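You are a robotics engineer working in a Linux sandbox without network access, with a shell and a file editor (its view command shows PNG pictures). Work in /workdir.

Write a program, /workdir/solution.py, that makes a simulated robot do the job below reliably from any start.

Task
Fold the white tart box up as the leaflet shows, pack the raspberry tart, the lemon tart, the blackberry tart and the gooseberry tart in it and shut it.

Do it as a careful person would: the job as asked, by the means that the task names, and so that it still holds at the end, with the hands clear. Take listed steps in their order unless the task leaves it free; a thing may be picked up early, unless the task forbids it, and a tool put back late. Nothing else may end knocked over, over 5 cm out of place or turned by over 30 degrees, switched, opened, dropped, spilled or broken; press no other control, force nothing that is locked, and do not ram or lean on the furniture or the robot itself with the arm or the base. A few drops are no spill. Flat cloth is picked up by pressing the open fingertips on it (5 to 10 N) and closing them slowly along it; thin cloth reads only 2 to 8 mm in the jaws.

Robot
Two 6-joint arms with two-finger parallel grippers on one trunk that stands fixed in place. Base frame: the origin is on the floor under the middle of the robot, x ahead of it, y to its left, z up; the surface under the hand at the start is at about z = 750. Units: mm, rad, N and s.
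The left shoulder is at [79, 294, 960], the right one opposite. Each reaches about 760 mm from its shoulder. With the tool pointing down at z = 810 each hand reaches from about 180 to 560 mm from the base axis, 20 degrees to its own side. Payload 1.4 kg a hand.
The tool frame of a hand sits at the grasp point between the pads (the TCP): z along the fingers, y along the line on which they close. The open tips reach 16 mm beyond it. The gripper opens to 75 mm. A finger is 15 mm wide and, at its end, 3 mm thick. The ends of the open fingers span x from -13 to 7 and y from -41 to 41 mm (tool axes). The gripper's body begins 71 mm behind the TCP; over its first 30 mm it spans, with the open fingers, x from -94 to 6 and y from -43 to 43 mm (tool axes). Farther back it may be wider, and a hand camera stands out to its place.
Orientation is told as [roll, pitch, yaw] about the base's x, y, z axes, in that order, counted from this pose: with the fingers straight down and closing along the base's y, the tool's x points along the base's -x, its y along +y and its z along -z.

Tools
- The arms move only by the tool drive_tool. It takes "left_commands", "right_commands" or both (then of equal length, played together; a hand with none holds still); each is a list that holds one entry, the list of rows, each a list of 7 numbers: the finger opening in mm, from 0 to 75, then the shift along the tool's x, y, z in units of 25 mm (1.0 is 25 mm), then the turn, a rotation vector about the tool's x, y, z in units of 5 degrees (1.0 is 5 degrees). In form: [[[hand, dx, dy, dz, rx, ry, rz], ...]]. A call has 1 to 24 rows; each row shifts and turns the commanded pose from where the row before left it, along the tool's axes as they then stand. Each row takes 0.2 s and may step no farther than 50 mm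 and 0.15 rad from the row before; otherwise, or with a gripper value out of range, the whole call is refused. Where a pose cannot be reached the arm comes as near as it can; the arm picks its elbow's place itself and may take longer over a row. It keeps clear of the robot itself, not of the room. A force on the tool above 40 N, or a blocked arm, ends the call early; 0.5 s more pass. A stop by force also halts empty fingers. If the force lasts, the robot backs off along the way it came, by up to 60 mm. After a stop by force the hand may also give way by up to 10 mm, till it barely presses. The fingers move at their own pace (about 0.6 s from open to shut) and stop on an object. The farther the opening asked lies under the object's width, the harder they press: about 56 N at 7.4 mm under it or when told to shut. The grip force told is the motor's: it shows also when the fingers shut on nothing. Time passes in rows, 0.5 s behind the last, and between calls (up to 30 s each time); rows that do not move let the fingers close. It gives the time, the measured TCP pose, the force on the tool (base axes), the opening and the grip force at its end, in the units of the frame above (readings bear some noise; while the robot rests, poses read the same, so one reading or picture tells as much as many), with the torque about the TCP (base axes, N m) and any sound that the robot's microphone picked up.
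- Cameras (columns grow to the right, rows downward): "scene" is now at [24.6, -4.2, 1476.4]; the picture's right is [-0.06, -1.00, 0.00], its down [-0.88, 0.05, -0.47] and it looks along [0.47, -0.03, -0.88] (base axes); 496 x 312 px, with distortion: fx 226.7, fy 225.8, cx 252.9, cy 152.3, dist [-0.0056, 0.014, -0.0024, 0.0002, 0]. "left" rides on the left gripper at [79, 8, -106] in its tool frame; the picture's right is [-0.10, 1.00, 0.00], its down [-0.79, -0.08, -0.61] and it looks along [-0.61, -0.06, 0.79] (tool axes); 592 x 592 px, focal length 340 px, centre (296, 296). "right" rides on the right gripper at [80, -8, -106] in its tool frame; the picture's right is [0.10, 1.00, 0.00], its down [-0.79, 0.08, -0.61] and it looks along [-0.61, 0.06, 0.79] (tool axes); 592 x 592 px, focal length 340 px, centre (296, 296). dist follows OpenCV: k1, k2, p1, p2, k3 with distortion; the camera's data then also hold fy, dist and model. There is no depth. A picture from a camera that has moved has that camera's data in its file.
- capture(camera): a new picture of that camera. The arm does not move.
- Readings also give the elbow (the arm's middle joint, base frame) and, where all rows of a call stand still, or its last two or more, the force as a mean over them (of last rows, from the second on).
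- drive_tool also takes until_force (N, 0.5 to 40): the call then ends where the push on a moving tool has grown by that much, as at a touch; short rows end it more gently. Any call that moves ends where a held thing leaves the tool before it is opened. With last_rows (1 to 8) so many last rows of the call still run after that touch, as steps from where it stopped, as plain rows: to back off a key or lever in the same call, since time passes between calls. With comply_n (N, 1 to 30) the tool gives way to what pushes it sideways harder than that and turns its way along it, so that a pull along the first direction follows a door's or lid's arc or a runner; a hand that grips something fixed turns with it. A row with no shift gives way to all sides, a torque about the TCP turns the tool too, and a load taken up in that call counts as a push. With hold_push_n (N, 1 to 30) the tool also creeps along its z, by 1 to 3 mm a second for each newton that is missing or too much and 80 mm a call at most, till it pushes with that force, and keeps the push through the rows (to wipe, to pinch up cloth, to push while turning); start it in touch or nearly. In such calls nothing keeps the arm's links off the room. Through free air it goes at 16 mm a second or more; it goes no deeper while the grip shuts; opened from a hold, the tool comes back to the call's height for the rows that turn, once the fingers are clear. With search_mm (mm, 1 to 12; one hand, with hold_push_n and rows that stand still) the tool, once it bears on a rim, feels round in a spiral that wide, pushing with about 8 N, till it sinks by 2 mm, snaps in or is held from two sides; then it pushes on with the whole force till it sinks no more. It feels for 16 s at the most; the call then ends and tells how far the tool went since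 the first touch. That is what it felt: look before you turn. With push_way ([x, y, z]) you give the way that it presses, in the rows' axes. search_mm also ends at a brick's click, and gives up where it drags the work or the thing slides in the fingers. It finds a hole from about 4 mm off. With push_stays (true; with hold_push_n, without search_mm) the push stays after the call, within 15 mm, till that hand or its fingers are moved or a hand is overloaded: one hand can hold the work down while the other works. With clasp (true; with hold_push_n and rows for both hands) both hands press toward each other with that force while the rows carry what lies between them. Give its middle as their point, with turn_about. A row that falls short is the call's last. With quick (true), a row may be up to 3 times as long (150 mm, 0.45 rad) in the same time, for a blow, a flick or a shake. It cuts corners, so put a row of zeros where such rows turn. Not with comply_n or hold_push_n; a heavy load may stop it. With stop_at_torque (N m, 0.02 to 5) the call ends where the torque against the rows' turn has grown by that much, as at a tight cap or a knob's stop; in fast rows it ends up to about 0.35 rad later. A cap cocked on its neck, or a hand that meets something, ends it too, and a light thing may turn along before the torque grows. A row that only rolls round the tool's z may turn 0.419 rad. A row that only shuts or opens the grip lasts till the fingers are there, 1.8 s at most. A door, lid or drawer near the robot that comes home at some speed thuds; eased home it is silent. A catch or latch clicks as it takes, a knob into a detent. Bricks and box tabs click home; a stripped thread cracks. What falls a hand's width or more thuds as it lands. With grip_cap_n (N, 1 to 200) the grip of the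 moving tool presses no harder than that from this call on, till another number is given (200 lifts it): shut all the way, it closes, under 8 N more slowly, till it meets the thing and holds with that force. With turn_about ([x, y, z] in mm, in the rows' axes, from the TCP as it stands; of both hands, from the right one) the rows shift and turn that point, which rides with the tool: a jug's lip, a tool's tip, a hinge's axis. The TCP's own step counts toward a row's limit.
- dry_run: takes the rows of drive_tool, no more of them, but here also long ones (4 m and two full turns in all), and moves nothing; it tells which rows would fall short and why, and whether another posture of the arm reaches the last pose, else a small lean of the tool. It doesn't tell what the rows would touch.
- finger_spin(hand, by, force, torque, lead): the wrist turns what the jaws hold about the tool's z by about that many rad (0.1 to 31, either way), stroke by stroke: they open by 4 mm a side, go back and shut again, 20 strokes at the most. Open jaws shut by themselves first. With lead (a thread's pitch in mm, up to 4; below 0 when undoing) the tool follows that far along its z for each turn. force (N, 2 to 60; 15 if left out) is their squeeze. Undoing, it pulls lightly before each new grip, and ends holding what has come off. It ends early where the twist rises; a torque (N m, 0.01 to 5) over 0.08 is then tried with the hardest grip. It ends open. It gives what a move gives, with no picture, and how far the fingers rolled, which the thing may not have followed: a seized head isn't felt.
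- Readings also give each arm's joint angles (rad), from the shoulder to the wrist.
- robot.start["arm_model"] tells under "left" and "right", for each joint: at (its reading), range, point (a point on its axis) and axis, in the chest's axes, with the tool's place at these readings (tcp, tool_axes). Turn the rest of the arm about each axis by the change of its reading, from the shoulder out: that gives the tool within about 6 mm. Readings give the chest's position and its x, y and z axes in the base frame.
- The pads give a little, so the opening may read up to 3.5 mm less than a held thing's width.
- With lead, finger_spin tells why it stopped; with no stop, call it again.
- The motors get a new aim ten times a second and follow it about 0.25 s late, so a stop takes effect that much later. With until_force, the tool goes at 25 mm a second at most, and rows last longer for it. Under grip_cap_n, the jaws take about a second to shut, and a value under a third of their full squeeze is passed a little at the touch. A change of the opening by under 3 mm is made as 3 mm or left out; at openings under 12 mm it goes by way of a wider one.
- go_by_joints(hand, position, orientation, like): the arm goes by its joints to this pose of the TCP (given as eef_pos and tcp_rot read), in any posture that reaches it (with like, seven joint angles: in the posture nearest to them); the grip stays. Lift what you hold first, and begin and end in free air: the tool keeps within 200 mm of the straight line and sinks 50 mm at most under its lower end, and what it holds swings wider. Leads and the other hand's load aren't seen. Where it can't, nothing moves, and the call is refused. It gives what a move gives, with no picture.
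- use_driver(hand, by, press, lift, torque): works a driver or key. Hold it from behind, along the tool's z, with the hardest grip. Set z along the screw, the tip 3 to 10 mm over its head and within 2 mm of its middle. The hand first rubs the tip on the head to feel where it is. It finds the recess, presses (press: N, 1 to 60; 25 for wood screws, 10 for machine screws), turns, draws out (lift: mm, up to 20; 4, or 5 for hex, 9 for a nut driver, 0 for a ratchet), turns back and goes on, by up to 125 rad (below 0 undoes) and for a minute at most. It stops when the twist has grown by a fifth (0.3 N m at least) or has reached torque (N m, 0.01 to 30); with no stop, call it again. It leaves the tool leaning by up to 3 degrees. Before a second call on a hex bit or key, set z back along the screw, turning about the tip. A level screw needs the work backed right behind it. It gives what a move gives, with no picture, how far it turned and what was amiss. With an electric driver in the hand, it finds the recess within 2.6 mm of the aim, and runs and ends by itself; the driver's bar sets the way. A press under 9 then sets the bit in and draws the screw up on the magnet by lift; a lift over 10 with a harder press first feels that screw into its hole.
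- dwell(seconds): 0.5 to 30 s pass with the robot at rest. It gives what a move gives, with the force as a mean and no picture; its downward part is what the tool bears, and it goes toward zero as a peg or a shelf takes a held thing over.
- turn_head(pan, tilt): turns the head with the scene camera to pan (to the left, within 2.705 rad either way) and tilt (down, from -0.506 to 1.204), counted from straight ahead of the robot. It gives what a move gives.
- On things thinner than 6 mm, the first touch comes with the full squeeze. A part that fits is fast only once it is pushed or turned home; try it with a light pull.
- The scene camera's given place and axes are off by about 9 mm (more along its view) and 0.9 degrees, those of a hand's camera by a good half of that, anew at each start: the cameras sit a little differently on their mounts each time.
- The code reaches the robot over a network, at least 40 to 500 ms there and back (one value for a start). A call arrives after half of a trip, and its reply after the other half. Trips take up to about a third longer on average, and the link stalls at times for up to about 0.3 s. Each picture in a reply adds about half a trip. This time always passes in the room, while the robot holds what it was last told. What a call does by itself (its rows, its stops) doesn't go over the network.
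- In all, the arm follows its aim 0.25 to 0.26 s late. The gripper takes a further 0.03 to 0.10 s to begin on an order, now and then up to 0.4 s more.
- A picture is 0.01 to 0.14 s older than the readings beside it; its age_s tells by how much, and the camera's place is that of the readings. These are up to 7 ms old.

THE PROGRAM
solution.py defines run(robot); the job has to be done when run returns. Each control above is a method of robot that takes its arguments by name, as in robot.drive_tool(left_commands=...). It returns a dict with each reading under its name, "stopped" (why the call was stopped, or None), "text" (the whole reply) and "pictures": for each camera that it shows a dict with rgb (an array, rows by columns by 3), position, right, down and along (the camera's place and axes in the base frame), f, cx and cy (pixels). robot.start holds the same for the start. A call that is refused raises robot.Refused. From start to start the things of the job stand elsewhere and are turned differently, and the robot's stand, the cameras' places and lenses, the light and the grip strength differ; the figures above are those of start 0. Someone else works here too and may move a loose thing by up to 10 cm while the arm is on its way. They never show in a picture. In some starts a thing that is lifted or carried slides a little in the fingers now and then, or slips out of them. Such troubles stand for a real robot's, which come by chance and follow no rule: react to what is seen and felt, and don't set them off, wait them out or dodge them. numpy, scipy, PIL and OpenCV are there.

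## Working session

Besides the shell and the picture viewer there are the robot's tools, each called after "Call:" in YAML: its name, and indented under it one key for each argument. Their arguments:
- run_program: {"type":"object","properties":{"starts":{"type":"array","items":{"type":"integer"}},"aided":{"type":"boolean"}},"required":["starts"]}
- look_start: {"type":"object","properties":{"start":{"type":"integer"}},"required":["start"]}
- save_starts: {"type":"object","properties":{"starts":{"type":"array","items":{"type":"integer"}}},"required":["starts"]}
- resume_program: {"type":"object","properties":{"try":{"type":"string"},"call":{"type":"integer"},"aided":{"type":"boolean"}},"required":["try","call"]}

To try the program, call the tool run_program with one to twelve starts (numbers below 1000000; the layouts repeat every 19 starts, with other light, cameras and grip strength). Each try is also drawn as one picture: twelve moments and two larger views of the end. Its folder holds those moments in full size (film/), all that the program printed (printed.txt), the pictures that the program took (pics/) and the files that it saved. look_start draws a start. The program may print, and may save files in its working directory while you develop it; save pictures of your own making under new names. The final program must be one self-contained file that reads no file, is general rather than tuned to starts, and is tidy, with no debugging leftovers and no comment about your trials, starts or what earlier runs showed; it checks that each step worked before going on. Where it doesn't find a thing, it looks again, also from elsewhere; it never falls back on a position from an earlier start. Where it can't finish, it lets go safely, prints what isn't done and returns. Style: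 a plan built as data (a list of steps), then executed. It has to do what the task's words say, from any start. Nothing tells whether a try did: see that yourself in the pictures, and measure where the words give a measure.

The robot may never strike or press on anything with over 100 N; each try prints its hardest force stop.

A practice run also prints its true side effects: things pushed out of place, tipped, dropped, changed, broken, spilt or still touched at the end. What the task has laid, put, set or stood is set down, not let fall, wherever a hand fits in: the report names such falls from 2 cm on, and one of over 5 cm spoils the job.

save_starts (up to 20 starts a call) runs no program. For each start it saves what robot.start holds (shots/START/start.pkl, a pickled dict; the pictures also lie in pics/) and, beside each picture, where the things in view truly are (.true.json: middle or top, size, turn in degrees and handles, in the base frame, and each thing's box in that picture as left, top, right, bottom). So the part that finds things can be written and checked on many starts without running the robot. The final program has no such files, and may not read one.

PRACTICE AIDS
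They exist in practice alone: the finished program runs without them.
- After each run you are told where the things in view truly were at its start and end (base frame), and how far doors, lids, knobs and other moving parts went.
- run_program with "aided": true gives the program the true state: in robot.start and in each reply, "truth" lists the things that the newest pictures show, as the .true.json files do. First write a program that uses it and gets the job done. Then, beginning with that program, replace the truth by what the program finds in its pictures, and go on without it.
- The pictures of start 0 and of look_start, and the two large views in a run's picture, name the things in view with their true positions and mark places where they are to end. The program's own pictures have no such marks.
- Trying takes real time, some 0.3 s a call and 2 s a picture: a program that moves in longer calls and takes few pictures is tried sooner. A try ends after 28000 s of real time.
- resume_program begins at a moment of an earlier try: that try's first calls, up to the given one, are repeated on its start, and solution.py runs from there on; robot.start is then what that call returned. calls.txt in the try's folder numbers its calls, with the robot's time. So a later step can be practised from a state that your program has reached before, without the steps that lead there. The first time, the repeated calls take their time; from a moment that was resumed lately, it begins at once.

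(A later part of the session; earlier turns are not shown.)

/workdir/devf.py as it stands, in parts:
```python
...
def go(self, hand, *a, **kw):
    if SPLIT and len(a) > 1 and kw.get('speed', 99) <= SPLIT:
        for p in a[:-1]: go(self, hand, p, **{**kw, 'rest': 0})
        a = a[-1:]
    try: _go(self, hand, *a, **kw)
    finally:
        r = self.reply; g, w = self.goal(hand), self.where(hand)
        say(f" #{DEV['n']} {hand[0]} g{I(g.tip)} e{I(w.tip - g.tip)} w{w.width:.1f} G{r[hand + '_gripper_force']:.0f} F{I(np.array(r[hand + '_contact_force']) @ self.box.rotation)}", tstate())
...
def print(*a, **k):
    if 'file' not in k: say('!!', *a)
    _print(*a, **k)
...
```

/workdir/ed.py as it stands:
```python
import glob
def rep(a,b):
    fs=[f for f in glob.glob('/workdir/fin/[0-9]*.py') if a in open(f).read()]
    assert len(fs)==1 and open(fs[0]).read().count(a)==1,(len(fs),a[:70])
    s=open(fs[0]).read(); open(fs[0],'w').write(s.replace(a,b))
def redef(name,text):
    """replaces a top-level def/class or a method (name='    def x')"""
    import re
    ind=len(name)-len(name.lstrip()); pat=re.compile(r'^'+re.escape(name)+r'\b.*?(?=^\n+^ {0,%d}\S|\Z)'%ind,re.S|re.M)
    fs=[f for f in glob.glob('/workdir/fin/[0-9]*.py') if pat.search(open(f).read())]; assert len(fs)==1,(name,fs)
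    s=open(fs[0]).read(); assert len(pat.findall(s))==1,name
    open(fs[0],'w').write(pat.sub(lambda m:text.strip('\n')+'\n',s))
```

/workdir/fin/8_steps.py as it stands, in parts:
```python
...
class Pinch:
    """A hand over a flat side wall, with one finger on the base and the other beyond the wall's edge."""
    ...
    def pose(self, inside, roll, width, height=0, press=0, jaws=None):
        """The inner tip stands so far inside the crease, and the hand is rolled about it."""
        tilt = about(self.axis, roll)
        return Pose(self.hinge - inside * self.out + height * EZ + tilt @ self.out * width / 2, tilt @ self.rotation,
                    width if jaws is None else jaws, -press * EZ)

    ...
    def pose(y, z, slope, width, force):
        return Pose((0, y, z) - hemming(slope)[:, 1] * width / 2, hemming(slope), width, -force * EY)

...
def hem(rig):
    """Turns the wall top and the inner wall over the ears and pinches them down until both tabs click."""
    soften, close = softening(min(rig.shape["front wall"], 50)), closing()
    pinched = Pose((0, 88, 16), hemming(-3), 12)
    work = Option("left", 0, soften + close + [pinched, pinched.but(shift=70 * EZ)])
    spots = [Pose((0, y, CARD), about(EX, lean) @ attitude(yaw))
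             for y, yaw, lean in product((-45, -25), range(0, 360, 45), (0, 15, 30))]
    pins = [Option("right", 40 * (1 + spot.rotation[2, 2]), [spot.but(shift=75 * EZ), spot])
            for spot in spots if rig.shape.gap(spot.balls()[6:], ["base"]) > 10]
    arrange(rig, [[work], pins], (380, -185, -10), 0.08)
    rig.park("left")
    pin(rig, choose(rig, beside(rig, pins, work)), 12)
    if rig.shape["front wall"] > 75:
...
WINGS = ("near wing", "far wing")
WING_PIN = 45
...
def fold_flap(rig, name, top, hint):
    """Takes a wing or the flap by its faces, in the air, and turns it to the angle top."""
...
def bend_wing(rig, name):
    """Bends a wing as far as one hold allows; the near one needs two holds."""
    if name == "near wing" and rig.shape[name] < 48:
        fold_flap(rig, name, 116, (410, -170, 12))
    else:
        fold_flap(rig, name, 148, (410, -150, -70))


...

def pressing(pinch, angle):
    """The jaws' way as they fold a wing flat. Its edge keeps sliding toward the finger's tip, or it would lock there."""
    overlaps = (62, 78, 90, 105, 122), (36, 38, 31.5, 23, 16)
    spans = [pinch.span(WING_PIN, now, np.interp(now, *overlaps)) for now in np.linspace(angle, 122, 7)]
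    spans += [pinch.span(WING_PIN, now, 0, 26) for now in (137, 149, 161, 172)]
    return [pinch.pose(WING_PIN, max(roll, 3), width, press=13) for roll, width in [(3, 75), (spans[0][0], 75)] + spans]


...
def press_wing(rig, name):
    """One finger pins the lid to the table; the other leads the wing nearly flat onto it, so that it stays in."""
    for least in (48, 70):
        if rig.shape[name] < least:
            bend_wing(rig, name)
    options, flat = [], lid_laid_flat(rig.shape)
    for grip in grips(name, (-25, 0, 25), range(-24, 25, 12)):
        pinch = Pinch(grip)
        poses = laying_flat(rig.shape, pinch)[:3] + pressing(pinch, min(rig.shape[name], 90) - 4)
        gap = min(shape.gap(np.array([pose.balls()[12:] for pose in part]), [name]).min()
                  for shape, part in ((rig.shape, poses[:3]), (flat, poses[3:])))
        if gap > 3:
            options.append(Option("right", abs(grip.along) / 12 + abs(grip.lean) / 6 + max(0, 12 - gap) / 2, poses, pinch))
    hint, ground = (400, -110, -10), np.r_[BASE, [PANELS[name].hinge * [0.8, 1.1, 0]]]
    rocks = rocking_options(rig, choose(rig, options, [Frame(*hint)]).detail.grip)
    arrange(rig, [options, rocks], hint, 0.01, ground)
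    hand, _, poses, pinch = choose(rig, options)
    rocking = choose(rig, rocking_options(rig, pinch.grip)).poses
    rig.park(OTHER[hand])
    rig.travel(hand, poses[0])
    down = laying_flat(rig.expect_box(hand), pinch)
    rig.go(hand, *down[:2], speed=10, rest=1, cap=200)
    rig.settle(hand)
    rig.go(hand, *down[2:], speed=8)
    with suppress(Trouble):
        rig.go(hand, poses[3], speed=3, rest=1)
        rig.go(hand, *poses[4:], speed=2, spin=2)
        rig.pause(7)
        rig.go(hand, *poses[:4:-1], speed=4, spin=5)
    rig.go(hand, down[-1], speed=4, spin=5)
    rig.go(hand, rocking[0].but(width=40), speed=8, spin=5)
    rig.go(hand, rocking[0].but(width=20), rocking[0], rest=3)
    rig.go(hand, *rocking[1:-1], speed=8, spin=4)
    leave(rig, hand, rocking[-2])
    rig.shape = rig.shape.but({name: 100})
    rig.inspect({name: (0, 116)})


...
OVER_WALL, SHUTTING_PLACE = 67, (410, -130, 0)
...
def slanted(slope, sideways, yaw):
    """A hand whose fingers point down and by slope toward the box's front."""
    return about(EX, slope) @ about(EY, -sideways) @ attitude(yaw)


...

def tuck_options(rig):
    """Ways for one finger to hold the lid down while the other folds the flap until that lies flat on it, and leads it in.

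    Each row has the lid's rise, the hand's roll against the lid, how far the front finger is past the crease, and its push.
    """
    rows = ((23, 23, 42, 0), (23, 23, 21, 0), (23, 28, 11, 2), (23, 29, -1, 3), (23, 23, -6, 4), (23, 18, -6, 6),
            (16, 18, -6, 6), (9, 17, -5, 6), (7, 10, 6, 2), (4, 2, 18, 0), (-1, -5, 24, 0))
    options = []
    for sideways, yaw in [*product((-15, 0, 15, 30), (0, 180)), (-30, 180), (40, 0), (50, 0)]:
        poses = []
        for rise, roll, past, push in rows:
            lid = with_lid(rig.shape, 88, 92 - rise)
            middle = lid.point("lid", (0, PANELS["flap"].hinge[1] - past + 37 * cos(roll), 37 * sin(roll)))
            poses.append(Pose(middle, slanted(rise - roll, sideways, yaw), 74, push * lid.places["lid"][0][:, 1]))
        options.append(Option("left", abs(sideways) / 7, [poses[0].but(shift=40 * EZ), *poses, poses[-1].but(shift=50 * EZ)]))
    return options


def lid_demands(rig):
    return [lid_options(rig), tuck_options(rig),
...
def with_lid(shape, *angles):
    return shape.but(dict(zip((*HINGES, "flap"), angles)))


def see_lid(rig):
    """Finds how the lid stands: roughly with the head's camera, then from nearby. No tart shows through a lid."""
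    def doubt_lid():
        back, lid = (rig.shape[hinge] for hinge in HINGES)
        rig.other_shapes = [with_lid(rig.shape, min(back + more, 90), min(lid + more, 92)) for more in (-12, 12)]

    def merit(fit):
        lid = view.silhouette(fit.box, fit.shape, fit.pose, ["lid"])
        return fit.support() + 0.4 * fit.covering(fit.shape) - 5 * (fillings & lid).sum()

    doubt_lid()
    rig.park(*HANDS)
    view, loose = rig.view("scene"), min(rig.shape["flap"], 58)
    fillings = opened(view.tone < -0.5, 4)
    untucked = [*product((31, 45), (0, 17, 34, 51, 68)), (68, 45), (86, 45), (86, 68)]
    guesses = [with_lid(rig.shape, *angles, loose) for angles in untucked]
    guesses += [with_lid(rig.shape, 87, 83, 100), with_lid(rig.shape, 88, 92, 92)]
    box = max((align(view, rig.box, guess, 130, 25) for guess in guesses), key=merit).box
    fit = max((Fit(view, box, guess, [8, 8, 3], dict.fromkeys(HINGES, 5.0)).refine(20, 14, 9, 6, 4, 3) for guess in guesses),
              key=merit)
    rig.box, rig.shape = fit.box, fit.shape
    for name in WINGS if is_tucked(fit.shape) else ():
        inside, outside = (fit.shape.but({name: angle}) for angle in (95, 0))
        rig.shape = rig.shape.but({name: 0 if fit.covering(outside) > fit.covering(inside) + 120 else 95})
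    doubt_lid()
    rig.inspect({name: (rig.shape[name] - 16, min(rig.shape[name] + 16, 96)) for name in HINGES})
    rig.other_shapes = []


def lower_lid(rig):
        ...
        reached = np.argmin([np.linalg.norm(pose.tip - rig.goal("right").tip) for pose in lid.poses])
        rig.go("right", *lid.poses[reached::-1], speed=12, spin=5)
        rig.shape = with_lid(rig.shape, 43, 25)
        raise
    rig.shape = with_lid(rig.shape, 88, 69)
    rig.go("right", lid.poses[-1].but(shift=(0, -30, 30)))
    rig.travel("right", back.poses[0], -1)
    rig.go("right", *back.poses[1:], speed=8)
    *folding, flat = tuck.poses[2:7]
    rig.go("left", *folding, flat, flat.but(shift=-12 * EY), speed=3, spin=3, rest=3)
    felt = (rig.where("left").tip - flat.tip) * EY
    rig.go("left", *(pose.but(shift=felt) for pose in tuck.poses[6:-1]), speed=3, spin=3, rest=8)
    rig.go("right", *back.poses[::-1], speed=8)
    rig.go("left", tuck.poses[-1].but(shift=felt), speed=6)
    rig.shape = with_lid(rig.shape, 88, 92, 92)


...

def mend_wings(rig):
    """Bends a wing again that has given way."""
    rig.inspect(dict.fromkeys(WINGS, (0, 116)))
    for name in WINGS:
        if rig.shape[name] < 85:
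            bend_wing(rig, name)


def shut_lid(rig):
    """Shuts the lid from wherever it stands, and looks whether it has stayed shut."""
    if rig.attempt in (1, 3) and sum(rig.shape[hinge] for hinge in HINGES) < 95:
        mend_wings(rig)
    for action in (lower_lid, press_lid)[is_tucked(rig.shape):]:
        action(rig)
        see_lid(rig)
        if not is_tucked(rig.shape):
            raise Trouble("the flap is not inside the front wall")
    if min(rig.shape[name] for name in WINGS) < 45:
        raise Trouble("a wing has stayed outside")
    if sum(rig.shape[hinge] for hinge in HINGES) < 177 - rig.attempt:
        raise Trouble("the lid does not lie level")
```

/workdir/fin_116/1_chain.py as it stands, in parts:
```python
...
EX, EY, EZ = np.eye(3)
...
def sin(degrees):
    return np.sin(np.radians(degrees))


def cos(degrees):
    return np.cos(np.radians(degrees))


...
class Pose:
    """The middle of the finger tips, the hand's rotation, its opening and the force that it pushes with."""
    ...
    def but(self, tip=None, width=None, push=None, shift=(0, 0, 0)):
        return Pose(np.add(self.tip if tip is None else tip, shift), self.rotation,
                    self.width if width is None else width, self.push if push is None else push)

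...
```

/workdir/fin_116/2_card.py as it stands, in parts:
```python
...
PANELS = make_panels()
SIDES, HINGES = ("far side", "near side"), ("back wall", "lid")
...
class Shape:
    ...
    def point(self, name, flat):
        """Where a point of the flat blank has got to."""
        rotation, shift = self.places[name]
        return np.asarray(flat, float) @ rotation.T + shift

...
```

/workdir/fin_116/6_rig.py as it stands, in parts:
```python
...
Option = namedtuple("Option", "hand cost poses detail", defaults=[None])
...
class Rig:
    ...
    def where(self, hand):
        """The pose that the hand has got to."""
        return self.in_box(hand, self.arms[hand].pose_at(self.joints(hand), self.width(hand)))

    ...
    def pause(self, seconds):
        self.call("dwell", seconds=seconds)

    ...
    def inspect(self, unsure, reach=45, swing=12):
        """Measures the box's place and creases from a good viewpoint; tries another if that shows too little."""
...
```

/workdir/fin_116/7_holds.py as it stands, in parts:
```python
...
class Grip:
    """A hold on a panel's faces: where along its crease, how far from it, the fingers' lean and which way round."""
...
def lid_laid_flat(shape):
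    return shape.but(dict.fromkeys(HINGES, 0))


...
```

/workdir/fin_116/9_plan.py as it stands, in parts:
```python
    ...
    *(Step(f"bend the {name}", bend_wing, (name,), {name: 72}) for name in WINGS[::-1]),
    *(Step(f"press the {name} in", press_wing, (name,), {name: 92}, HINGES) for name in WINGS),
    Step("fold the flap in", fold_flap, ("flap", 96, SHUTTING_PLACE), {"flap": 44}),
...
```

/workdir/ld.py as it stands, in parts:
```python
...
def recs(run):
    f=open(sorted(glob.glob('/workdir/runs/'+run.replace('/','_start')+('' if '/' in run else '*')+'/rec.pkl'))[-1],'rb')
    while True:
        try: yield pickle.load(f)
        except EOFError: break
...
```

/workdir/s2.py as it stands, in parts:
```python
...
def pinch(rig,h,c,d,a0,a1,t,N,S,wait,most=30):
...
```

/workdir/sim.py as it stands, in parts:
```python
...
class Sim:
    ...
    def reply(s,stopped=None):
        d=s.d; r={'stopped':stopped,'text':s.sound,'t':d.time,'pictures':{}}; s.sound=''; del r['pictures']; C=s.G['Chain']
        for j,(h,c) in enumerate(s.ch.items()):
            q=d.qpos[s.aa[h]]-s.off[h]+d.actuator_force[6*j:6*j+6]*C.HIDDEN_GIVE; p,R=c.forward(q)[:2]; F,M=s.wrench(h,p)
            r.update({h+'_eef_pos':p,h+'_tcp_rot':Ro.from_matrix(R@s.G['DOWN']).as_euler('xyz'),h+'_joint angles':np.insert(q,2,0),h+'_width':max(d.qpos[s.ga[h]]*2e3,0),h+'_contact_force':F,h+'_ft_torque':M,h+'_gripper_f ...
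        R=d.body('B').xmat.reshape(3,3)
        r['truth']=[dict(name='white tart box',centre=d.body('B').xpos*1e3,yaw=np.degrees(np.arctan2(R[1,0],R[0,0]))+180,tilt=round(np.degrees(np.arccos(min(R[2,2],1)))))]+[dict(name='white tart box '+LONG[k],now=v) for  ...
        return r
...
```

```bash
cd /workdir && python3 - <<'EOF'
from ld import *
for run,n in (('116/15',425),('116/30',367)):
    for o in recs(run):
        if o.get('n')==n and 'r' in o: print(o['r']['stopped']); print(o['r']['right_contact_force'],o['r']['right_width'],o['r']['right_gripper_force'])
p=Pinch(Grip('far wing',0,27,0,1))
for q in pressing(p,85): print(q.tip, round(q.width), round(np.degrees(np.arccos(-q.rotation[2,2]))))
EOF
for s in 15 20 21 30 31 32; do echo -- $s; ./S 116/$s 11 12 | grep -E "^==|^!|dwell|wing al|FWg=|NW=" | cut -c1-120; done
```

```text
stopped in row 23 (right hand): the force on the tool passed its limit at 47 N (the readings are from after the stop); the commanded pose is now the measured one
[-11.0, 6.1, 24.1] 40.2 1.5
stopped in row 24 (right hand): the force on the tool passed its limit at 41 N (the readings are from after the stop); the commanded pose is now the measured one
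[-11.9, 5.2, 21.4] 40.9 1.0
[  73.9 -240.     5. ] 75 3
[  73.6 -240.     8.2] 75 8
[  63.2 -240.     6.7] 54 8
[  61.9 -240.     8.7] 52 13
[  60.5 -240.    10.5] 50 17
[  58.7 -240.    12.2] 48 22
[  56.7 -240.    13.1] 45 27
[  54.7 -240.    13.7] 42 30
[  52.5 -240.    14. ] 39 34
[  49.5 -240.    11.9] 31 34
[  47.9 -240.     9.7] 26 31
[  46.7 -240.     7.2] 22 23
[  46.1 -240.     4.8] 20 11
-- 15
== 11 press the near wing in #381 t980 B[516,-190,-72] BW34 FWg89 NW88
* choose right comfort13 cost0 near wing al0 lean0 f-1 
* choose right comfort33 cost0 near wing al0 lean0 f-1 
 #400 dwell B[392,-193,-10]z800 BW32 FWg89 NW168
= #410 hand r45 share0.98 len876 moved[2,-4,-1] err[3,-11,-2] cam[0,0,1] NW=99/98
== 12 press the far wing in #410 t1053 B[402,-181,-11] BW34 FWg89 LID-2 NW98
* choose right comfort-6 cost2 far wing al-25 lean0 f1 
* choose right comfort24 cost0 far wing al0 lean0 f1 
!#425 stopped in row 23 (right hand): the force on the tool passed its limit at 47 N (the readings are from after th
= #434 hand r45 share0.97 len860 moved[2,3,0] err[8,-7,-2] cam[0,0,1] FWg=93/89
-- 20
== 11 press the near wing in #373 t1021 B[508,-138,-80] BW34 FWg87 NW89
* choose right comfort13 cost0 near wing al0 lean0 f-1 
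* choose right comfort20 cost0 near wing al0 lean0 f-1 
!#389 stopped in row 15 (right hand): the force on the tool passed its limit at 40 N (the readings are from after th
!! press the near wing in: stopped in row 15 (right hand): the force on the tool passed its limit at 40 N (the readings 
= #394 scene r140 share0.82 len1408 moved[33,-43,1] err[53,-17,2] cam[0,0,0] BW=7/32 LID=-1/-1 NW=87/89
= #396 hand r20 share0.86 len192 moved[-19,13,-6] err[34,-5,-4] cam[1,-1,0] BW=102/32 LID=-5/-1 NW=87/89
* choose right comfort6 cost4 near wing al0 lean-24 f1 
!! press the near wing in: the box is not where it should be
= #403 scene r140 share0.88 len960 moved[33,-58,11] err[78,-28,2] cam[0,0,0] BW=73/32 LID=-4/-1 NW=87/89
= #404 scene r140 share0.84 len1032 moved[0,0,-1] err[79,-28,1] cam[0,0,0] BW=8/32 LID=4/-1 NW=84/89
* choose right comfort-32 cost4 near wing al0 lean24 f-1 
!! press the near wing in: the far side is not in the jaws
= #414 scene r140 share0.84 len984 moved[0,0,0] err[79,-27,1] cam[0,0,0] BW=7/32 LID=4/-1 NW=84/89
= #415 scene r140 share0.84 len968 moved[0,0,0] err[78,-28,2] cam[0,0,0] BW=6/32 LID=3/-1 NW=84/89
* choose right comfort-42 cost0 near wing al0 lean0 f-1 
!! press the near wing in: the near side is not in the jaws
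= #425 scene r140 share0.92 len1452 moved[-39,44,-2] err[37,2,0] cam[0,0,0] BW=1/35 LID=29/-1 NW=84/89
= #427 hand r20 share0.88 len1256 moved[-13,6,1] err[24,8,1] cam[1,0,2] BW=1/35 LID=32/-1 NW=69/89
= #429 hand r25 share0.91 len780 moved[-8,4,0] err[16,12,1] cam[0,0,2] BW=1/35 LID=32/-1 NW=69/89
= #437 hand r45 share0.86 len976 moved[-2,2,0] err[12,18,2] cam[0,0,1] BW=1/35 LID=32/-1 NW=69/89
* choose right comfort31 cost3 near wing al-20 lean-36 f-1 
= #439 hand r25 share0.75 len648 moved[6,-9,0] err[19,9,2] cam[0,0,3] BW=2/35 LID=33/-1 NW=69/89
 #443 dwell B[506,-232,-83]z813 BW31 FWg87 LID21 NW134
= #448 hand r45 share0.72 len492 moved[5,-13,-2] err[16,7,1] cam[0,0,-8] BW=4/29 LID=31/4 NW=79/85
* choose right comfort4 cost0 near wing al0 lean0 f-1 
= #450 hand r25 share0.97 len412 moved[-4,7,0] err[12,13,1] cam[0,0,1] BW=4/29 LID=31/4 NW=79/85
= #458 hand r45 share0.83 len728 moved[9,5,0] err[18,8,2] cam[0,0,2] BW=4/30 LID=31/4 NW=79/85
* choose right comfort22 cost0 near wing al0 lean0 f-1 
 #467 dwell B[374,-152,-4]z802 BW29 FWg87 LID2 NW171
= #476 hand r45 share0.91 len1008 moved[-3,10,2] err[11,11,2] cam[0,0,-1] BW=17/30 LID=24/8 NW=100/100
== 12 press the far wing in #476 t1335 B[379,-131,-2] BW30 FWg87 LID8 NW100
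* choose right comfort30 cost0 far wing al0 lean0 f1 
* choose right comfort30 cost0 far wing al0 lean0 f1 
 #485 dwell B[379,-148,-2]z808 BW30 FWg170 LID5 NW100
= #494 hand r45 share0.98 len1008 moved[-4,5,-1] err[11,11,2] cam[0,0,-1] FWg=99/99
-- 21
== 11 press the near wing in #328 t1018 B[467,-44,-53] BW33 FWg88 NW89
* choose right comfort5 cost0 near wing al0 lean0 f-1 
* choose right comfort24 cost0 near wing al0 lean0 f-1 
 #347 dwell B[367,-117,-10]z799 BW31 FWg88 NW167
= #356 hand r45 share0.95 len764 moved[2,-5,-1] err[14,-5,-1] cam[0,0,2] NW=109/98
== 12 press the far wing in #356 t1096 B[377,-104,-12] BW33 FWg88 LID-2 NW98
* choose right comfort42 cost0 far wing al0 lean0 f1 
* choose right comfort42 cost0 far wing al0 lean0 f1 
= #358 hand r25 share0.87 len700 moved[-2,5,1] err[12,0,0] cam[0,0,3] NW=109/98
!#363 stopped in row 23 (right hand): the force on the tool passed its limit at 49 N (the readings are from after th
= #372 hand r45 share0.96 len1172 moved[-3,-6,0] err[14,-5,-1] cam[0,0,1] NW=108/98 FWg=95/89
-- 30
== 11 press the near wing in #321 t951 B[536,-139,-88] BW33 FWg89 LID-2 NW88
* choose right comfort-69 cost0 near wing al0 lean0 f1 
* choose right comfort32 cost0 near wing al0 lean0 f1 
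 #342 dwell B[436,-192,-18]z800 BW32 FWg89 NW164
= #352 hand r45 share1.00 len1076 moved[1,-2,-2] err[-7,1,-1] cam[0,0,1] NW=100/98
== 12 press the far wing in #352 t1039 B[441,-180,-18] BW34 FWg88 LID-3 NW98
* choose right comfort45 cost0 far wing al0 lean0 f1 
* choose right comfort37 cost0 far wing al0 lean0 f1 
!#367 stopped in row 24 (right hand): the force on the tool passed its limit at 41 N (the readings are from after th
= #376 hand r45 share1.00 len1052 moved[0,-2,1] err[-3,-3,1] cam[0,0,-1] FWg=93/89
-- 31
== 11 press the near wing in #320 t989 B[517,-84,-72] BW35 FWg89 NW89
* choose right comfort10 cost0 near wing al0 lean0 f-1 
* choose right comfort39 cost0 near wing al0 lean0 f-1 
 #339 dwell B[393,-126,-12]z800 BW32 FWg89 NW168
= #348 hand r45 share1.00 len1156 moved[5,-5,-2] err[1,4,1] cam[0,0,-2] NW=101/97
== 12 press the far wing in #348 t1065 B[401,-116,-13] BW34 FWg89 NW97
* choose right comfort45 cost0 far wing al0 lean0 f1 
* choose right comfort45 cost0 far wing al0 lean0 f1 
 #357 dwell B[398,-130,-13]z800 BW32 FWg170 NW97
= #366 hand r45 share0.99 len1100 moved[3,0,-1] err[-2,3,2] cam[0,0,0] FWg=102/100
-- 32
== 11 press the near wing in #362 t1014 B[546,-281,-95] BW33 FWg89 NW89
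* choose right comfort26 cost0 near wing al0 lean0 f-1 
* choose right comfort23 cost0 near wing al0 lean0 f-1 
 #382 dwell B[464,-148,-11]z800 BW32 FWg89 NW168
= #391 hand r45 share0.98 len1164 moved[6,-3,-1] err[-15,0,0] cam[0,0,4] NW=99/98
== 12 press the far wing in #391 t1086 B[473,-136,-12] BW32 FWg89 NW98
* choose right comfort37 cost0 far wing al0 lean0 f1 
* choose right comfort37 cost0 far wing al0 lean0 f1 
 #401 dwell B[470,-150,-12]z799 BW32 FWg168 NW98
= #410 hand r45 share0.99 len1276 moved[4,1,-1] err[-14,0,0] cam[0,0,3] FWg=100/99
```

```bash
cd /workdir && ./S 116/20 11 | head -26; grep -n "def locate" -A50 fin/3_vision.py
```

```text
== 11 press the near wing in #373 t1021 B[508,-138,-80] BW34 FWg87 NW89
* choose right comfort13 cost0 near wing al0 lean0 f-1 
* best_place [521,-125,-78]->[415,-185,-10] hint(400, -110, -10) worth[20,20] space87 
* choose right comfort52 cost1 far side al0 lean20 f1 
 #374 r g[87,-19,80] e[-4,-2,0] w55.6 G0 F[0,-1,2] B[508,-138,-80] BW34 FWg87 NW89
= #375 hand r25 share0.95 len724 moved[-1,4,0] err[12,16,2] cam[0,0,4]
 #376 r g[87,0,28] e[-5,2,1] w55.6 G0 F[0,-6,1] B[508,-138,-80] BW34 FWg87 NW89
 #377 r g[86,0,28] e[-4,4,1] w2.1 G57 F[-1,-7,3] B[508,-133,-81] BW34 FWg87 NW89
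 #379 r g[73,-36,28] e[-4,5,1] w2.1 G57 F[2,6,2] B[405,-194,-13] BW34 FWg87 NW89
 #380 r g[87,0,28] e[3,6,1] w2.1 G57 F[-6,-2,2] B[405,-194,-12] BW34 FWg87 NW89
 #381 r g[89,-19,80] e[1,5,-1] w40.0 G0 F[0,0,-2] B[405,-195,-12] BW34 FWg87 NW89
 #382 r g[60,-104,113] e[-2,5,-2] w75.0 G0 F[5,1,0] B[405,-195,-12] BW34 FWg87 LID-2 NW89
= #383 hand r45 share0.99 len1232 moved[6,2,0] err[16,12,2] cam[0,0,0]
* choose right comfort20 cost0 near wing al0 lean0 f-1 
* choose right comfort26 cost0 z[-16,-51,-84] x[0,-85,52] at[-71,-184,135] 
 #384 r g[-74,-217,143] e[-3,5,0] w75.0 G0 F[-1,1,1] B[405,-195,-12] BW34 FWg87 LID-2 NW89
= #385 hand r25 share0.83 len672 moved[1,0,0] err[17,12,2] cam[0,0,1]
 #386 r g[-74,-217,93] e[-1,5,0] w75.0 G0 F[0,1,2] B[405,-195,-12] BW34 FWg87 LID-2 NW89
 #387 r g[-74,-217,93] e[1,2,0] w75.0 G0 F[2,1,1] B[405,-195,-12] BW34 FWg87 LID-2 NW89
 #388 r g[-74,-217,93] e[0,0,0] w75.0 G0 F[4,1,-1] B[405,-195,-12] BW34 FWg87 LID-2 NW89
!#389 stopped in row 15 (right hand): the force on the tool passed its limit at 40 N (the readings are from after th
 #390 r g[-76,-240,7] e[0,0,0] w75.0 G0 F[0,0,-1] B[402,-208,-12]z799 BW32 FWg87 NW89
!! press the near wing in: stopped in row 15 (right hand): the force on the tool passed its limit at 40 N (the readings are from after the stop); the commanded pose is no
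 #391 r g[-76,-240,7] e[0,0,0] w75.0 G0 F[-1,1,0] B[402,-208,-12]z799 BW32 FWg87 NW89
 #392 r g[-76,-240,77] e[1,0,0] w75.0 G0 F[1,1,-3] B[402,-208,-12]z799 BW32 FWg87 NW89
 #393 r g[-150,-248,180] e[0,0,0] w75.0 G0 F[-3,1,-2] B[402,-208,-12]z799 BW32 FWg87 NW89
270:def locate(view, box, shape, reach, swing, unsure):
271-    """Fits the card in a picture; unsure gives the range of angles for creases that may be anywhere."""
272-    if 4 < shape["back wall"] < 75:
273-        unsure = {"back wall": (shape["back wall"] - 15, shape["back wall"] + 12)} | unsure
274-    loose = {name: 2.5 for name, panel in PANELS.items() if panel.parent and (shape[name] or shape[panel.parent])}
275-    loose |= {"lid": 5.0} if "back wall" in unsure else {}
276-    loose |= dict.fromkeys(unsure, 8.0)
277-    skip = {kin for name in unsure for kin in family(name)}
278-    rough = max((align(view, box, shape, reach, swing, left_out) for left_out in [(), skip][:1 + bool(skip)]),
279-                key=Fit.support)
280-
281-    def attempt(guess, start):
282-        fit = Fit(view, box, guess, [reach, reach, swing], loose)
283-        fit.box, fit.pose = start.box, start.pose
284-        return fit.refine(7, 5, 3, 2, 2)
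285-
286-    def merit(fit):
287-        return fit.support() - 3 * sum(min(abs(fit.shape[name] - shape[name]), 30) for name in unsure)
288-
289-    best = attempt(shape, rough)
290-    for name, (low, high) in unsure.items():
291-        angles = [*rough.likely(best.shape, name, np.arange(low, high + 1, 4.0))]
292-        angles += range(int(low), int(high) + 1, 12) if "wing" in name else []
293-        guesses = [best.shape.but({name: angle}) for angle in angles if abs(angle - best.shape[name]) > 3]
294-        best = max([best] + [attempt(guess, rough) for guess in guesses], key=merit)
295-        if best.share < 0.85 and len(family(name)) > 1:
296-            guesses = [best.shape.but({name: angle}) for angle in np.arange(low, high + 1, 6.0)]
297-            best = max([best] + [attempt(guess, align(view, box, guess, reach, swing)) for guess in guesses], key=merit)
298-    tones = view.tone[view.bright_part(best.box, best.shape, best.pose) & ~view.hidden & ~view.dark]
299-    as_expected = not unsure and reach <= 25 and best.box.distance(box) < 8
300-    least_share, least_length = (0.5, 60) if as_expected else (0.7, min(60 + 2 * reach, 160))
301-    if best.share < least_share or best.length < least_length or (tones > 0.45).sum() < 0.55 * len(tones):
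302-        raise Trouble("the box is not where it should be")
303-    return best
304-
305-
306-def ambiguity(view, box, shape, unsure):
307-    """How easily the creases' angles may be taken for quite other ones in this view."""
308-    own, total = view.silhouette(box, shape), 0.0
309-    pixel = (np.linalg.norm(box.origin - view.pose[0]) / view.focal) ** 2
310-    for name, (low, high) in unsure.items():
311-        others = [view.silhouette(box, shape.but({name: angle})) for angle in np.arange(low, high + 1, 12)
312-                  if abs(angle - shape[name]) > 15]
313-        areas = [((other != own) & view.backed & ~view.hidden).sum() * pixel for other in others]
314-        total += 1500 / (min(areas, default=np.inf) + 200)
315-    return total
316-
317-
318-def find_finger_tips(pictures):
319-    """The pixels of the two open finger tips, from pictures with changing backgrounds."""
320-    value = np.median([cv2.GaussianBlur(rgb.max(2).astype(np.float32), (0, 0), 0.6) for rgb in pictures], 0)
```

```bash
cd /workdir && for s in 15 20 21 30 31 32; do echo -- $s; ./S 116/$s 11 12 | grep -E "r g\[-?74,-240,[35]\] .* w7[45]|,-240,[45]\] .* w[12]|^!#" | cut -c1-62 | sed -E 's/ B\[.*//; s/\(right hand.*limit//' | paste -sd' ' | sed -E 's/ +/ /g; s/ r g\[-?[0-9]+,-240,/ z[/g'; done; grep -n "GIVE\|FRICTION" fin/1_chain.py
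```

```text
-- 15
 #396 z[3] e[-5,1,2] w74.5 G0 F[-5,5,24] #397 z[5] e[-5,2,1] w74.4 G0 F[-6,6,29] #399 z[5] e[-7,2,2] w19.0 G0 F[1,3,26] #402 z[3] e[-7,2,3] w74.1 G0 F[-4,4,23] #423 z[3] e[-2,1,1] w75.0 G0 F[-2,2,10] #424 z[5] e[-3,1,1] w74.8 G0 F[4,3,23] !#425 stopped in row 23 (right hand): the force on the tool pa #427 z[3] e[6,0,2] w74.9 G0 F[-1,0,7]
-- 20
!#389 stopped in row 15 (right hand): the force on the tool pa #463 z[3] e[-2,0,1] w74.7 G0 F[-3,2,14] #464 z[5] e[-2,1,1] w74.4 G0 F[-6,2,26] #466 z[5] e[-4,1,2] w18.8 G0 F[1,2,20] #469 z[3] e[-5,2,1] w74.8 G0 F[0,2,9] #481 z[3] e[-2,-1,2] w75.0 G0 F[1,2,7] #482 z[5] e[-2,0,2] w74.8 G0 F[2,1,23] #484 z[5] e[3,0,2] w19.9 G0 F[-3,2,26] #487 z[3] e[2,0,3] w74.8 G0 F[-4,2,5]
-- 21
 #343 z[3] e[-5,-1,2] w74.5 G0 F[-4,5,26] #344 z[5] e[-6,-1,1] w74.2 G0 F[-4,5,32] #346 z[5] e[-8,-1,3] w18.7 G0 F[2,2,28] #349 z[3] e[-5,-1,3] w74.2 G0 F[-3,6,23] #361 z[3] e[-2,1,3] w74.9 G0 F[-2,2,17] #362 z[5] e[-4,1,3] w74.9 G0 F[4,4,29] !#363 stopped in row 23 (right hand): the force on the tool pa #365 z[3] e[2,0,4] w74.9 G0 F[0,3,14]
-- 30
 #338 z[3] e[-5,3,3] w74.6 G0 F[-4,-3,23] #339 z[5] e[-5,3,2] w74.4 G0 F[-7,-4,27] #341 z[5] e[-9,2,3] w20.5 G1 F[4,-1,26] #344 z[3] e[-6,3,3] w74.6 G0 F[-2,-2,18] #365 z[3] e[-2,-2,2] w75.0 G0 F[-3,2,8] #366 z[5] e[-3,-1,2] w74.7 G0 F[3,2,20] !#367 stopped in row 24 (right hand): the force on the tool pa #369 z[3] e[9,-1,3] w74.7 G0 F[0,1,10]
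-- 31
 #335 z[3] e[-2,-1,2] w75.1 G0 F[1,1,2] #336 z[5] e[0,1,1] w74.7 G0 F[-4,2,16] #338 z[5] e[-6,2,1] w19.2 G0 F[1,0,16] #341 z[3] e[-6,1,2] w74.7 G0 F[1,2,7] #353 z[3] e[-1,0,2] w75.1 G0 F[-1,1,2] #354 z[5] e[0,2,1] w74.7 G0 F[4,0,17] #356 z[5] e[3,1,2] w19.2 G0 F[-1,0,17] #359 z[3] e[1,1,1] w75.1 G0 F[-5,0,2]
-- 32
 #378 z[3] e[-4,-1,1] w74.7 G0 F[-3,2,15] #379 z[5] e[-3,-2,1] w74.5 G0 F[-5,4,27] #381 z[5] e[-7,-1,1] w19.6 G0 F[2,2,24] #384 z[3] e[-7,-2,2] w74.5 G0 F[0,3,10] #397 z[3] e[-2,-1,1] w75.0 G0 F[-1,0,2] #398 z[5] e[0,0,0] w74.7 G0 F[5,0,18] #400 z[5] e[3,0,1] w19.9 G0 F[-2,1,19] #403 z[3] e[1,0,0] w75.0 G0 F[-7,-1,1]
153:    GIVE = np.array([1 / 300] * 3 + [1 / 11] * 3)
154:    HIDDEN_GIVE = np.array([0.0012, 0.0012, 0.0016, 0.0065, 0.0065, 0.0065])
156:    FRICTION = np.array([0.0005, 0.003, 0.003, 0.008, 0.009, 0.009])
```

```bash
cd /workdir && cat > e119.py <<'EOF'
from ed import *
redef('def tuck_options', '''def tuck_options(rig):
    """Ways for one finger to hold the lid down while the other folds the flap until that lies flat on it, and leads it in.

    Each row has the lid's rise, the hand's roll against it, how far the front tip is past the crease, opening and push.
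    """
    rows = ((23, 23, 42, 74, 0), (23, 24, 21, 70, 0), (23, 29, 11, 66, 2), (23, 30, -1, 62, 4), (23, 25, -7, 62, 5),
            (16, 22, -6, 62, 6), (6, 20, -6, 62, 6), (4, 8, 4, 69, 3), (0, -4, 13, 75, 1))
    options = []
    for sideways, yaw in [*product((-15, 0, 15, 30), (0, 180)), (-30, 180), (40, 0), (50, 0)]:
        poses = []
        for rise, roll, past, width, push in rows:
            lid = with_lid(rig.shape, 88, 92 - rise)
            middle = lid.point("lid", (0, PANELS["flap"].hinge[1] - past + width / 2 * cos(roll), width / 2 * sin(roll)))
            poses.append(Pose(middle, slanted(rise - roll, sideways, yaw), width,
                              push * (lid.places["lid"][0][:, 1] - 0.6 * EZ)))
        above, away = poses[0].but(shift=40 * EZ), poses[-1].but(shift=50 * EZ, push=np.zeros(3))
        options.append(Option("left", abs(sideways) / 7, [above, *poses, away]))
    return options
''')
rep('''    *folding, flat = tuck.poses[2:7]
    rig.go("left", *folding, flat, flat.but(shift=-12 * EY), speed=3, spin=3, rest=3)
    felt = (rig.where("left").tip - flat.tip) * EY
    rig.go("left", *(pose.but(shift=felt) for pose in tuck.poses[6:-1]), speed=3, spin=3, rest=8)
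''','''    *folding, flat = tuck.poses[2:6]
    rig.go("left", *folding, flat, flat.but(shift=-10 * EY), speed=3, spin=3, rest=3)
    felt = (rig.where("left").tip - flat.tip) * EY
    rig.go("left", *(pose.but(shift=felt) for pose in tuck.poses[5:8]), speed=3, spin=3, rest=3)
    rig.go("left", *(pose.but(shift=felt) for pose in tuck.poses[8:-1]), speed=3, spin=3, rest=6)
''')
rep('''    untucked = [*product((31, 45), (0, 17, 34, 51, 68)), (68, 45), (86, 45), (86, 68)]''','''    untucked = (31, 0), (45, 0), (33, 15), (47, 17), (48, 33), (49, 49), (68, 45), (86, 45), (86, 68)''')
redef('def mend_wings','''def mend_lid(rig):
    """Bends a wing or the flap again that has given way."""
    rig.inspect(dict.fromkeys(WINGS, (0, 116)))
    for name in WINGS:
        if rig.shape[name] < 85:
            bend_wing(rig, name)
    rig.inspect({"flap": (-20, 84)})
    if rig.shape["flap"] < 36:
        fold_flap(rig, "flap", 96, SHUTTING_PLACE)
''')
rep("        mend_wings(rig)","        mend_lid(rig)")
rep("for hinge in HINGES) < 95:","for hinge in HINGES) < 108:")
rep("< 177 - rig.attempt:","< 177 - 2 * rig.attempt:")
rep('''def pressing(pinch, angle):''','''def pressing(pinch, angle, press=13):''')
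rep('''    return [pinch.pose(WING_PIN, max(roll, 3), width, press=13) for roll, width in [(3, 75), (spans[0][0], 75)] + spans]''',
'''    return [pinch.pose(WING_PIN, max(roll, 3), width, press=press - 3 * (width < 44))
            for roll, width in [(3, 75), (spans[0][0], 75)] + spans]''')
rep('''    options, flat = [], lid_laid_flat(rig.shape)
''','''    options, flat, angle = [], lid_laid_flat(rig.shape), min(rig.shape[name], 90)
''')
rep('pressing(pinch, min(rig.shape[name], 90) - 4)','pressing(pinch, angle - 4)')
rep('''    rig.go(hand, *down[2:], speed=8)
    with suppress(Trouble):
        rig.go(hand, poses[3], speed=3, rest=1)
        rig.go(hand, *poses[4:], speed=2, spin=2)
        rig.pause(7)
        rig.go(hand, *poses[:4:-1], speed=4, spin=5)
    rig.go(hand, down[-1], speed=4, spin=5)
''','''    low, unsure = down[-1].but(shift=6 * EZ), {}
    with suppress(Trouble):
        rig.go(hand, *down[2:-1], low.but(shift=6 * EZ), speed=8)
        rig.go(hand, down[-1], pressing(pinch, angle, 5)[0], speed=3, rest=2)
        path = pressing(pinch, angle - 4, 5 + 0.85 * (17 - rig.reply[hand + "_contact_force"][2]))
        rig.go(hand, *path, speed=2, spin=2)
        rig.pause(7)
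        angle, unsure = 97, {name: (0, 116)}
        rig.go(hand, *path[:0:-1], speed=4, spin=5)
    rig.go(hand, low, speed=4, spin=5)
''')
rep('''    rig.shape = rig.shape.but({name: 100})
    rig.inspect({name: (0, 116)})''','''    rig.shape = rig.shape.but({name: angle - 1})
    rig.inspect(unsure)''')
rep('press_wing, (name,), {name: 92}, HINGES)','press_wing, (name,), {name: 94})')
EOF
python3 e119.py; HIDE=xx ./S 116/15 2 3 | grep -B6 -A3 "^!#" | cut -c1-130; HIDE=xx ./S 116/30 2 3 | grep -B5 -A2 "^!#"| cut -c1-130;  ./S 116/15 6 | grep -B12 -A4 "^!!"
```

```text
 #51 r g[104,0,9] e[-1,0,0] w74.8 G0 F[-5,-1,2] B[447,-288,4] FS11
= #52 hand r12 share0.98 len256 moved[0,0,0] err[3,-10,-1] cam[0,0,1]
 #53 r g[104,0,8] e[-1,0,-1] w74.8 G0 F[-9,-1,1] B[447,-288,4] FS11
 #54 r g[104,0,3] e[-1,-1,0] w74.5 G0 F[4,1,21] B[447,-288,4] FS11
 #55 r g[101,0,3] e[1,0,1] w69.2 G3 F[5,1,21] B[447,-288,4] FS12
 #56 r g[96,0,3] e[5,1,1] w66.4 G10 F[6,0,20] B[447,-288,4] FS13
!#57 stopped in row 13 (right hand): the force on the tool passed its limit at 40 N (the readings are from after th
 #58 r g[100,0,9] e[0,0,0] w61.4 G0 F[1,0,1] B[444,-288,4] FS13
!! stand one side up: stopped in row 13 (right hand): the force on the tool passed its limit at 40 N (the readings are from after 
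 #59 r g[100,0,9] e[4,0,2] w74.8 G0 F[7,0,4] B[443,-289,4] FS13
= #107 hand r45 share0.92 len1012 moved[11,-4,0] err[-1,2,1] cam[0,0,-5] NS=46/45
* best_place [378,-247,-11]->[450,-265,-44] hint(360, -215, -20) worth[18] space11 
 #108 r g[-113,17,66] e[-3,-1,-2] w56.0 G0 F[-2,0,0] B[379,-249,-12] FBe-20 FFe-19 FS88 NS45
= #109 hand r25 share1.00 len428 moved[-4,0,-2] err[-4,2,-1] cam[0,0,0]
 #110 r g[-113,45,19] e[-4,-2,-2] w56.0 G0 F[1,-1,2] B[379,-249,-12] FBe-20 FFe-19 FS88 NS45
!#111 stopped in row 6 (right hand): the force on the tool passed its limit at 40 N (the readings are from after the
 #112 r g[-94,53,27] e[0,0,0] w2.2 G45 F[-1,-2,0] B[374,-244,-14] FBe-20 FFe-19 FS88 NS86
!! stand the other side up: stopped in row 6 (right hand): the force on the tool passed its limit at 40 N (the readings are from a
 #264 l g[0,88,16] e[4,-1,6] w9.8 G54 F[6,-8,8] B[392,-197,-9]
 #265 l g[0,88,16] e[3,-3,6] w9.8 G54 F[5,1,9] B[393,-197,-9]
 #266 l g[0,88,16] e[4,-2,6] w9.2 G25 F[-9,7,4] B[393,-197,-9]
 #267 l g[0,88,16] e[4,-2,6] w9.4 G16 F[-7,8,5] B[393,-197,-9]
 #268 l g[0,88,15] e[4,-2,6] w9.4 G12 F[-7,6,8] B[393,-197,-9]
!#269  heard: click, click
 #269 l g[0,88,14] e[4,-2,7] w9.6 G7 F[-5,6,9] B[393,-197,-9]
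 #270 l g[0,88,13] e[4,-2,7] w9.8 G7 F[0,3,9] B[393,-197,-9]
 #271 l g[0,88,13] e[0,-2,0] w15.7 G0 F[-3,2,2] B[393,-197,-9]
 #272 l g[0,88,16] e[-1,-1,0] w59.9 G0 F[-2,1,-2] B[393,-197,-9]
 #273 l g[0,88,74] e[0,-1,-6] w59.9 G0 F[-1,0,-3] B[393,-197,-9]
 #273 l g[0,88,74] e[0,-1,-6] w59.9 G0 F[-1,0,-3] B[393,-197,-9]
!! lock the inner wall: the left hand cannot reach far enough
 #274 l g[0,87,68] e[-1,0,-1] w73.8 G0 F[-7,6,0] B[393,-197,-9]
 #274 l g[0,87,68] e[-1,0,-1] w73.8 G0 F[-7,6,0] B[393,-197,-9]
 #275 r g[-1,-45,4] e[1,16,9] w59.1 G0 F[3,3,8] B[392,-206,-9]
 #276 r g[-1,-57,73] e[0,0,0] w59.5 G0 F[0,1,-2] B[392,-209,-9]
```

```bash
cd /workdir && python3 - <<'EOF'
from ld import *
last=None
for o in recs('116/30'):
    if 'r' in o:
        for t in o['r'].get('truth',[]):
            if 'sheet' in t['name']:
                v=(*np.round(t['centre'][:2]),round(t['yaw']))
                if v!=last: print(o['n'],[int(x) for x in v]); last=v
EOF
grep -n "^==" runs/116_start30/log.txt | cut -c1-70
```

```text
1 [468, 65, -177]
547 [468, 66, -177]
600 [466, 98, 172]
1:== 0 find the blank and the tarts #0 t0 B[360,-307,-18] 
6:== 1 learn the arms' errors #4 t7 B[360,-307,-18] 
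26:== 2 stand one side up #36 t71 B[360,-307,-18] 
66:== 3 stand the other side up #73 t182 B[344,-306,-17] FBe-20 FFe-20
131:== 4 turn the four ears in #130 t350 B[452,-239,-45] FBe-20 FFe-19
204:== 5 raise the front wall #195 t551 B[373,-283,0] FBe90 FFe81 FS90
221:== 6 lock the inner wall #210 t599 B[369,-291,-1] FBe90 FFe81 FS85
264:== 7 raise the back wall #252 t715 B[339,-178,-2] FBe90 FFe90 FS90
282:== 8 start the near wing #268 t767 B[396,-148,-19] BW35 FBe89 FFe9
306:== 9 bend the far wing #288 t843 B[421,-287,26] BW34 FBe89 FFe90 F
330:== 10 bend the near wing #310 t915 B[536,-130,-87] BW33 FBe89 FFe9
344:== 11 press the near wing in #321 t951 B[536,-139,-88] BW33 FBe89 
377:== 12 press the far wing in #352 t1039 B[441,-180,-18] BW34 FBe89 
407:== 13 fold the flap in #376 t1095 B[372,-139,-10] BW32 FBe89 FFe90
421:== 14 set the box ready #388 t1133 B[381,-138,-11] BW33 FBe89 FFe9
436:== 15 pack the raspberry tart #399 t1172 B[342,-155,8] BW33 FBe89 
483:== 16 pack the lemon tart #440 t1264 B[342,-155,8] BW33 FBe89 FFe9
507:== 17 pack the blackberry tart #463 t1317 B[342,-155,8] BW33 FBe89
533:== 18 pack the gooseberry tart #487 t1373 B[342,-155,8] BW33 FBe89
557:== 19 see that all four are in #510 t1428 B[342,-155,8] BW33 FBe89
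563:== 20 shut the lid #514 t1434 B[342,-155,8] BW33 FBe89 FFe90 FL53 
713:== end #662 t1880 B[327,-84,7] BW88 FBe90 FFe90 FL86 FS90 FW90 FWg
```

```bash
cd /workdir && sed -i 's/soften + close + \[pinched, pinched.but(shift=70 \* EZ)\]/soften + close + [pinched, pinched.but(shift=85 * EZ)]/' fin/8_steps.py; ./S 116/30 20 | awk '/#54[4-9]|#5[5-9][0-9]|#600|^\*|^!!/' | sed -E 's/ (FL|FWg|NW)[0-9]+//g' | cut -c1-110 | sed -n 4,64p
```

```text
* choose right comfort75 cost0 z[0,42,-91] x[0,91,42] at[0,-97,38] 
!! shut the lid: a wing has caught on the box
* choose left comfort21 cost0 z[0,0,-100] x[100,0,0] at[0,61,100] 
* choose right comfort16 cost4 z[64,45,-62] x[-54,84,5] at[-20,2,102] 
* choose left comfort20 cost3 z[0,-84,-54] x[0,54,-84] at[0,96,34] 
* choose right comfort71 cost0 z[0,42,-91] x[0,91,42] at[0,-97,38] 
 #544 r g[-13,-47,196] e[0,-2,2] w0.0 G39 F[2,-2,-1] B[350,-147,13] BW44 LID28
 #545 r g[-15,-24,168] e[0,-1,3] w0.0 G39 F[1,-3,1] B[350,-147,13] BW44 LID32
 #546 r g[-17,-6,129] e[11,1,20] w0.0 G40 F[-3,-8,13] B[360,-134,15] BW44 LID41
 #548 r g[-32,-262,166] e[3,-2,-1] w0.0 G39 F[-1,5,2] B[360,-136,15] BW44 LID19
!! shut the lid: a wing has caught on the box
 #549 l g[-1,99,29] e[0,0,0] w63.9 G0 F[-1,4,2] B[360,-137,15] BW44 LID19
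 #550 l g[-1,136,80] e[2,-2,2] w63.9 G0 F[0,0,-4] B[360,-137,15] BW44 LID19
 #551 r g[-30,-263,166] e[1,-1,0] w59.5 G0 F[-1,5,0] B[360,-137,15] BW44 LID19
 #552 r g[-59,-293,208] e[13,-31,-38] w59.5 G0 F[-1,-1,-3] B[360,-137,15] BW44 LID19
 #553 l g[30,554,180] e[2,1,-3] w74.9 G0 F[0,-1,-1] B[360,-137,15] BW44 LID19
 #554 r g[-169,-221,180] e[0,-1,2] w74.5 G0 F[0,0,1] B[360,-137,15] BW44 LID19
 #556 r g[-153,-164,201] e[-1,-3,0] w74.5 G0 F[1,-2,2] B[360,-137,15] BW44 LID19
= #557 hand r45 share0.97 len1224 moved[7,18,-2] err[1,14,-2] cam[0,0,1] BW=33/44 LID=30/19
* best_place [361,-123,13]->[335,-155,8] hint(410, -130, 0) worth[16,19,17,19] space17 
* choose right comfort44 cost0 far side al0 lean0 f-1 
 #559 r g[87,0,91] e[-1,0,0] w55.5 G0 F[-6,-1,0] B[360,-137,15] BW44 LID19
= #560 hand r25 share0.89 len252 moved[-11,-11,3] err[-10,2,2] cam[0,0,-2] BW=35/44 LID=28/19
 #561 r g[87,0,36] e[-1,-2,1] w55.5 G0 F[0,0,3] B[360,-137,15] BW44 LID19
 #562 r g[87,0,36] e[2,-2,1] w2.0 G57 F[-6,-1,0] B[360,-139,16] BW44 LID19
 #563 r g[65,-28,36] e[7,-2,1] w2.0 G57 F[6,2,2] B[349,-158,9] BW44 LID19
 #564 r g[88,0,36] e[6,-2,1] w2.0 G57 F[-5,0,1] B[349,-159,8] BW44 LID19
 #565 r g[90,0,91] e[2,-3,-1] w40.0 G0 F[0,0,-3] B[349,-159,8] BW44 LID19
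 #567 r g[0,-143,213] e[-1,-2,-1] w75.0 G0 F[4,-1,2] B[349,-159,8] BW44 LID19
= #568 hand r45 share0.97 len1552 moved[9,-3,-1] err[-5,1,-1] cam[0,0,-1]
* choose left comfort47 cost3 z[26,0,-97] x[-97,0,-26] at[0,61,100] 
* choose right comfort20 cost4 z[64,45,-62] x[-54,84,5] at[-20,2,102] 
* choose left comfort17 cost3 z[0,-84,-54] x[0,54,-84] at[0,96,34] 
* choose right comfort54 cost0 z[0,71,-71] x[0,71,71] at[0,-97,38] 
 #570 r g[-144,-225,180] e[-3,1,1] w75.0 G0 F[2,-1,0] B[349,-159,8] BW44 LID19
 #571 l g[0,111,64] e[-2,3,-4] w49.9 G0 F[-2,1,2] B[349,-159,8] BW44 LID19
= #572 hand r25 share0.94 len508 moved[-7,14,2] err[-12,14,1] cam[0,-1,0] BW=25/44 LID=25/19
 #573 l g[0,96,34] e[2,-3,2] w49.9 G0 F[-1,2,3] B[349,-159,8] BW44 LID19
 #574 r g[-32,-261,162] e[-2,-1,-2] w0.0 G44 F[0,1,2] B[349,-159,8] BW44 LID19
 #576 r g[-13,-19,184] e[0,-2,1] w0.0 G44 F[3,-4,0] B[349,-159,8] BW44 LID34
 #577 r g[-15,-24,168] e[1,-2,1] w0.0 G44 F[0,0,3] B[349,-159,8] BW44 LID36
 #578 r g[-18,-6,129] e[0,-1,1] w0.0 G44 F[-2,-2,3] B[349,-159,8] BW44 LID54
 #579 r g[-20,2,102] e[0,0,1] w0.0 G44 F[-1,-1,4] B[349,-159,8] BW44 LID66
 #580 l g[0,141,54] e[2,-1,-1] w49.9 G0 F[2,-2,-3] B[349,-159,8] BW44 LID66
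 #581 l g[0,57,162] e[-1,-2,2] w60.0 G0 F[-3,4,-1] B[349,-159,8] BW90 LID66
? #582 locate failed r15 B[349,-159,8] BW90 LID66
 #583 l g[0,57,162] e[0,-1,1] w60.0 G0 F[-2,5,0] B[349,-159,8] BW90 LID66
 #584 l g[0,57,162] e[-1,0,0] w60.0 G0 F[1,1,2] B[349,-159,8] BW90 LID66
 #585 l g[0,63,112] e[1,1,0] w60.0 G0 F[0,0,2] B[349,-159,8] BW90 LID66
 #586 r g[-20,-28,132] e[9,-4,5] w0.0 G44 F[1,1,-3] B[349,-159,8] BW90 LID62
 #587 r g[0,-132,68] e[1,-4,-2] w49.6 G0 F[-3,3,1] B[349,-159,8] BW90 LID62
 #588 r g[0,-97,38] e[-1,-3,-1] w49.6 G0 F[2,-4,-3] B[347,-146,9] BW90 LID60
 #589 l g[0,56,97] e[5,-11,10] w60.0 G0 F[-2,5,1] B[347,-146,9] BW90 LID57
= #590 hand r10 share0.52 len328 moved[4,-3,1] err[-6,-2,1] cam[-1,1,3] LID=72/57 FL=90/53
 #591 l g[0,50,95] e[4,-16,13] w60.0 G0 F[-3,5,2] B[347,-146,9] BW90 LID54
 #592 l g[0,50,95] e[4,-8,4] w60.2 G2 F[1,-5,1] B[347,-145,9] BW90 LID59
 #593 l g[0,50,95] e[2,-9,3] w60.1 G2 F[2,-4,0] B[347,-145,9] BW90 LID59
 #595 l g[0,58,55] e[7,-69,27] w73.7 G16 F[-3,9,29] B[354,-157,9]z789 BW85 LID75
 #596 r g[0,-132,68] e[1,-2,-1] w49.6 G0 F[1,0,-3] B[354,-157,9]z789 BW85 LID75
 #597 l g[0,61,100] e[8,-46,8] w75.1 G7 F[2,-7,10] B[350,-144,10] BW90 LID42
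 #599 l g[-14,559,180] e[-1,0,1] w73.9 G0 F[3,1,1] B[321,-82,8] BW47 LID41
```

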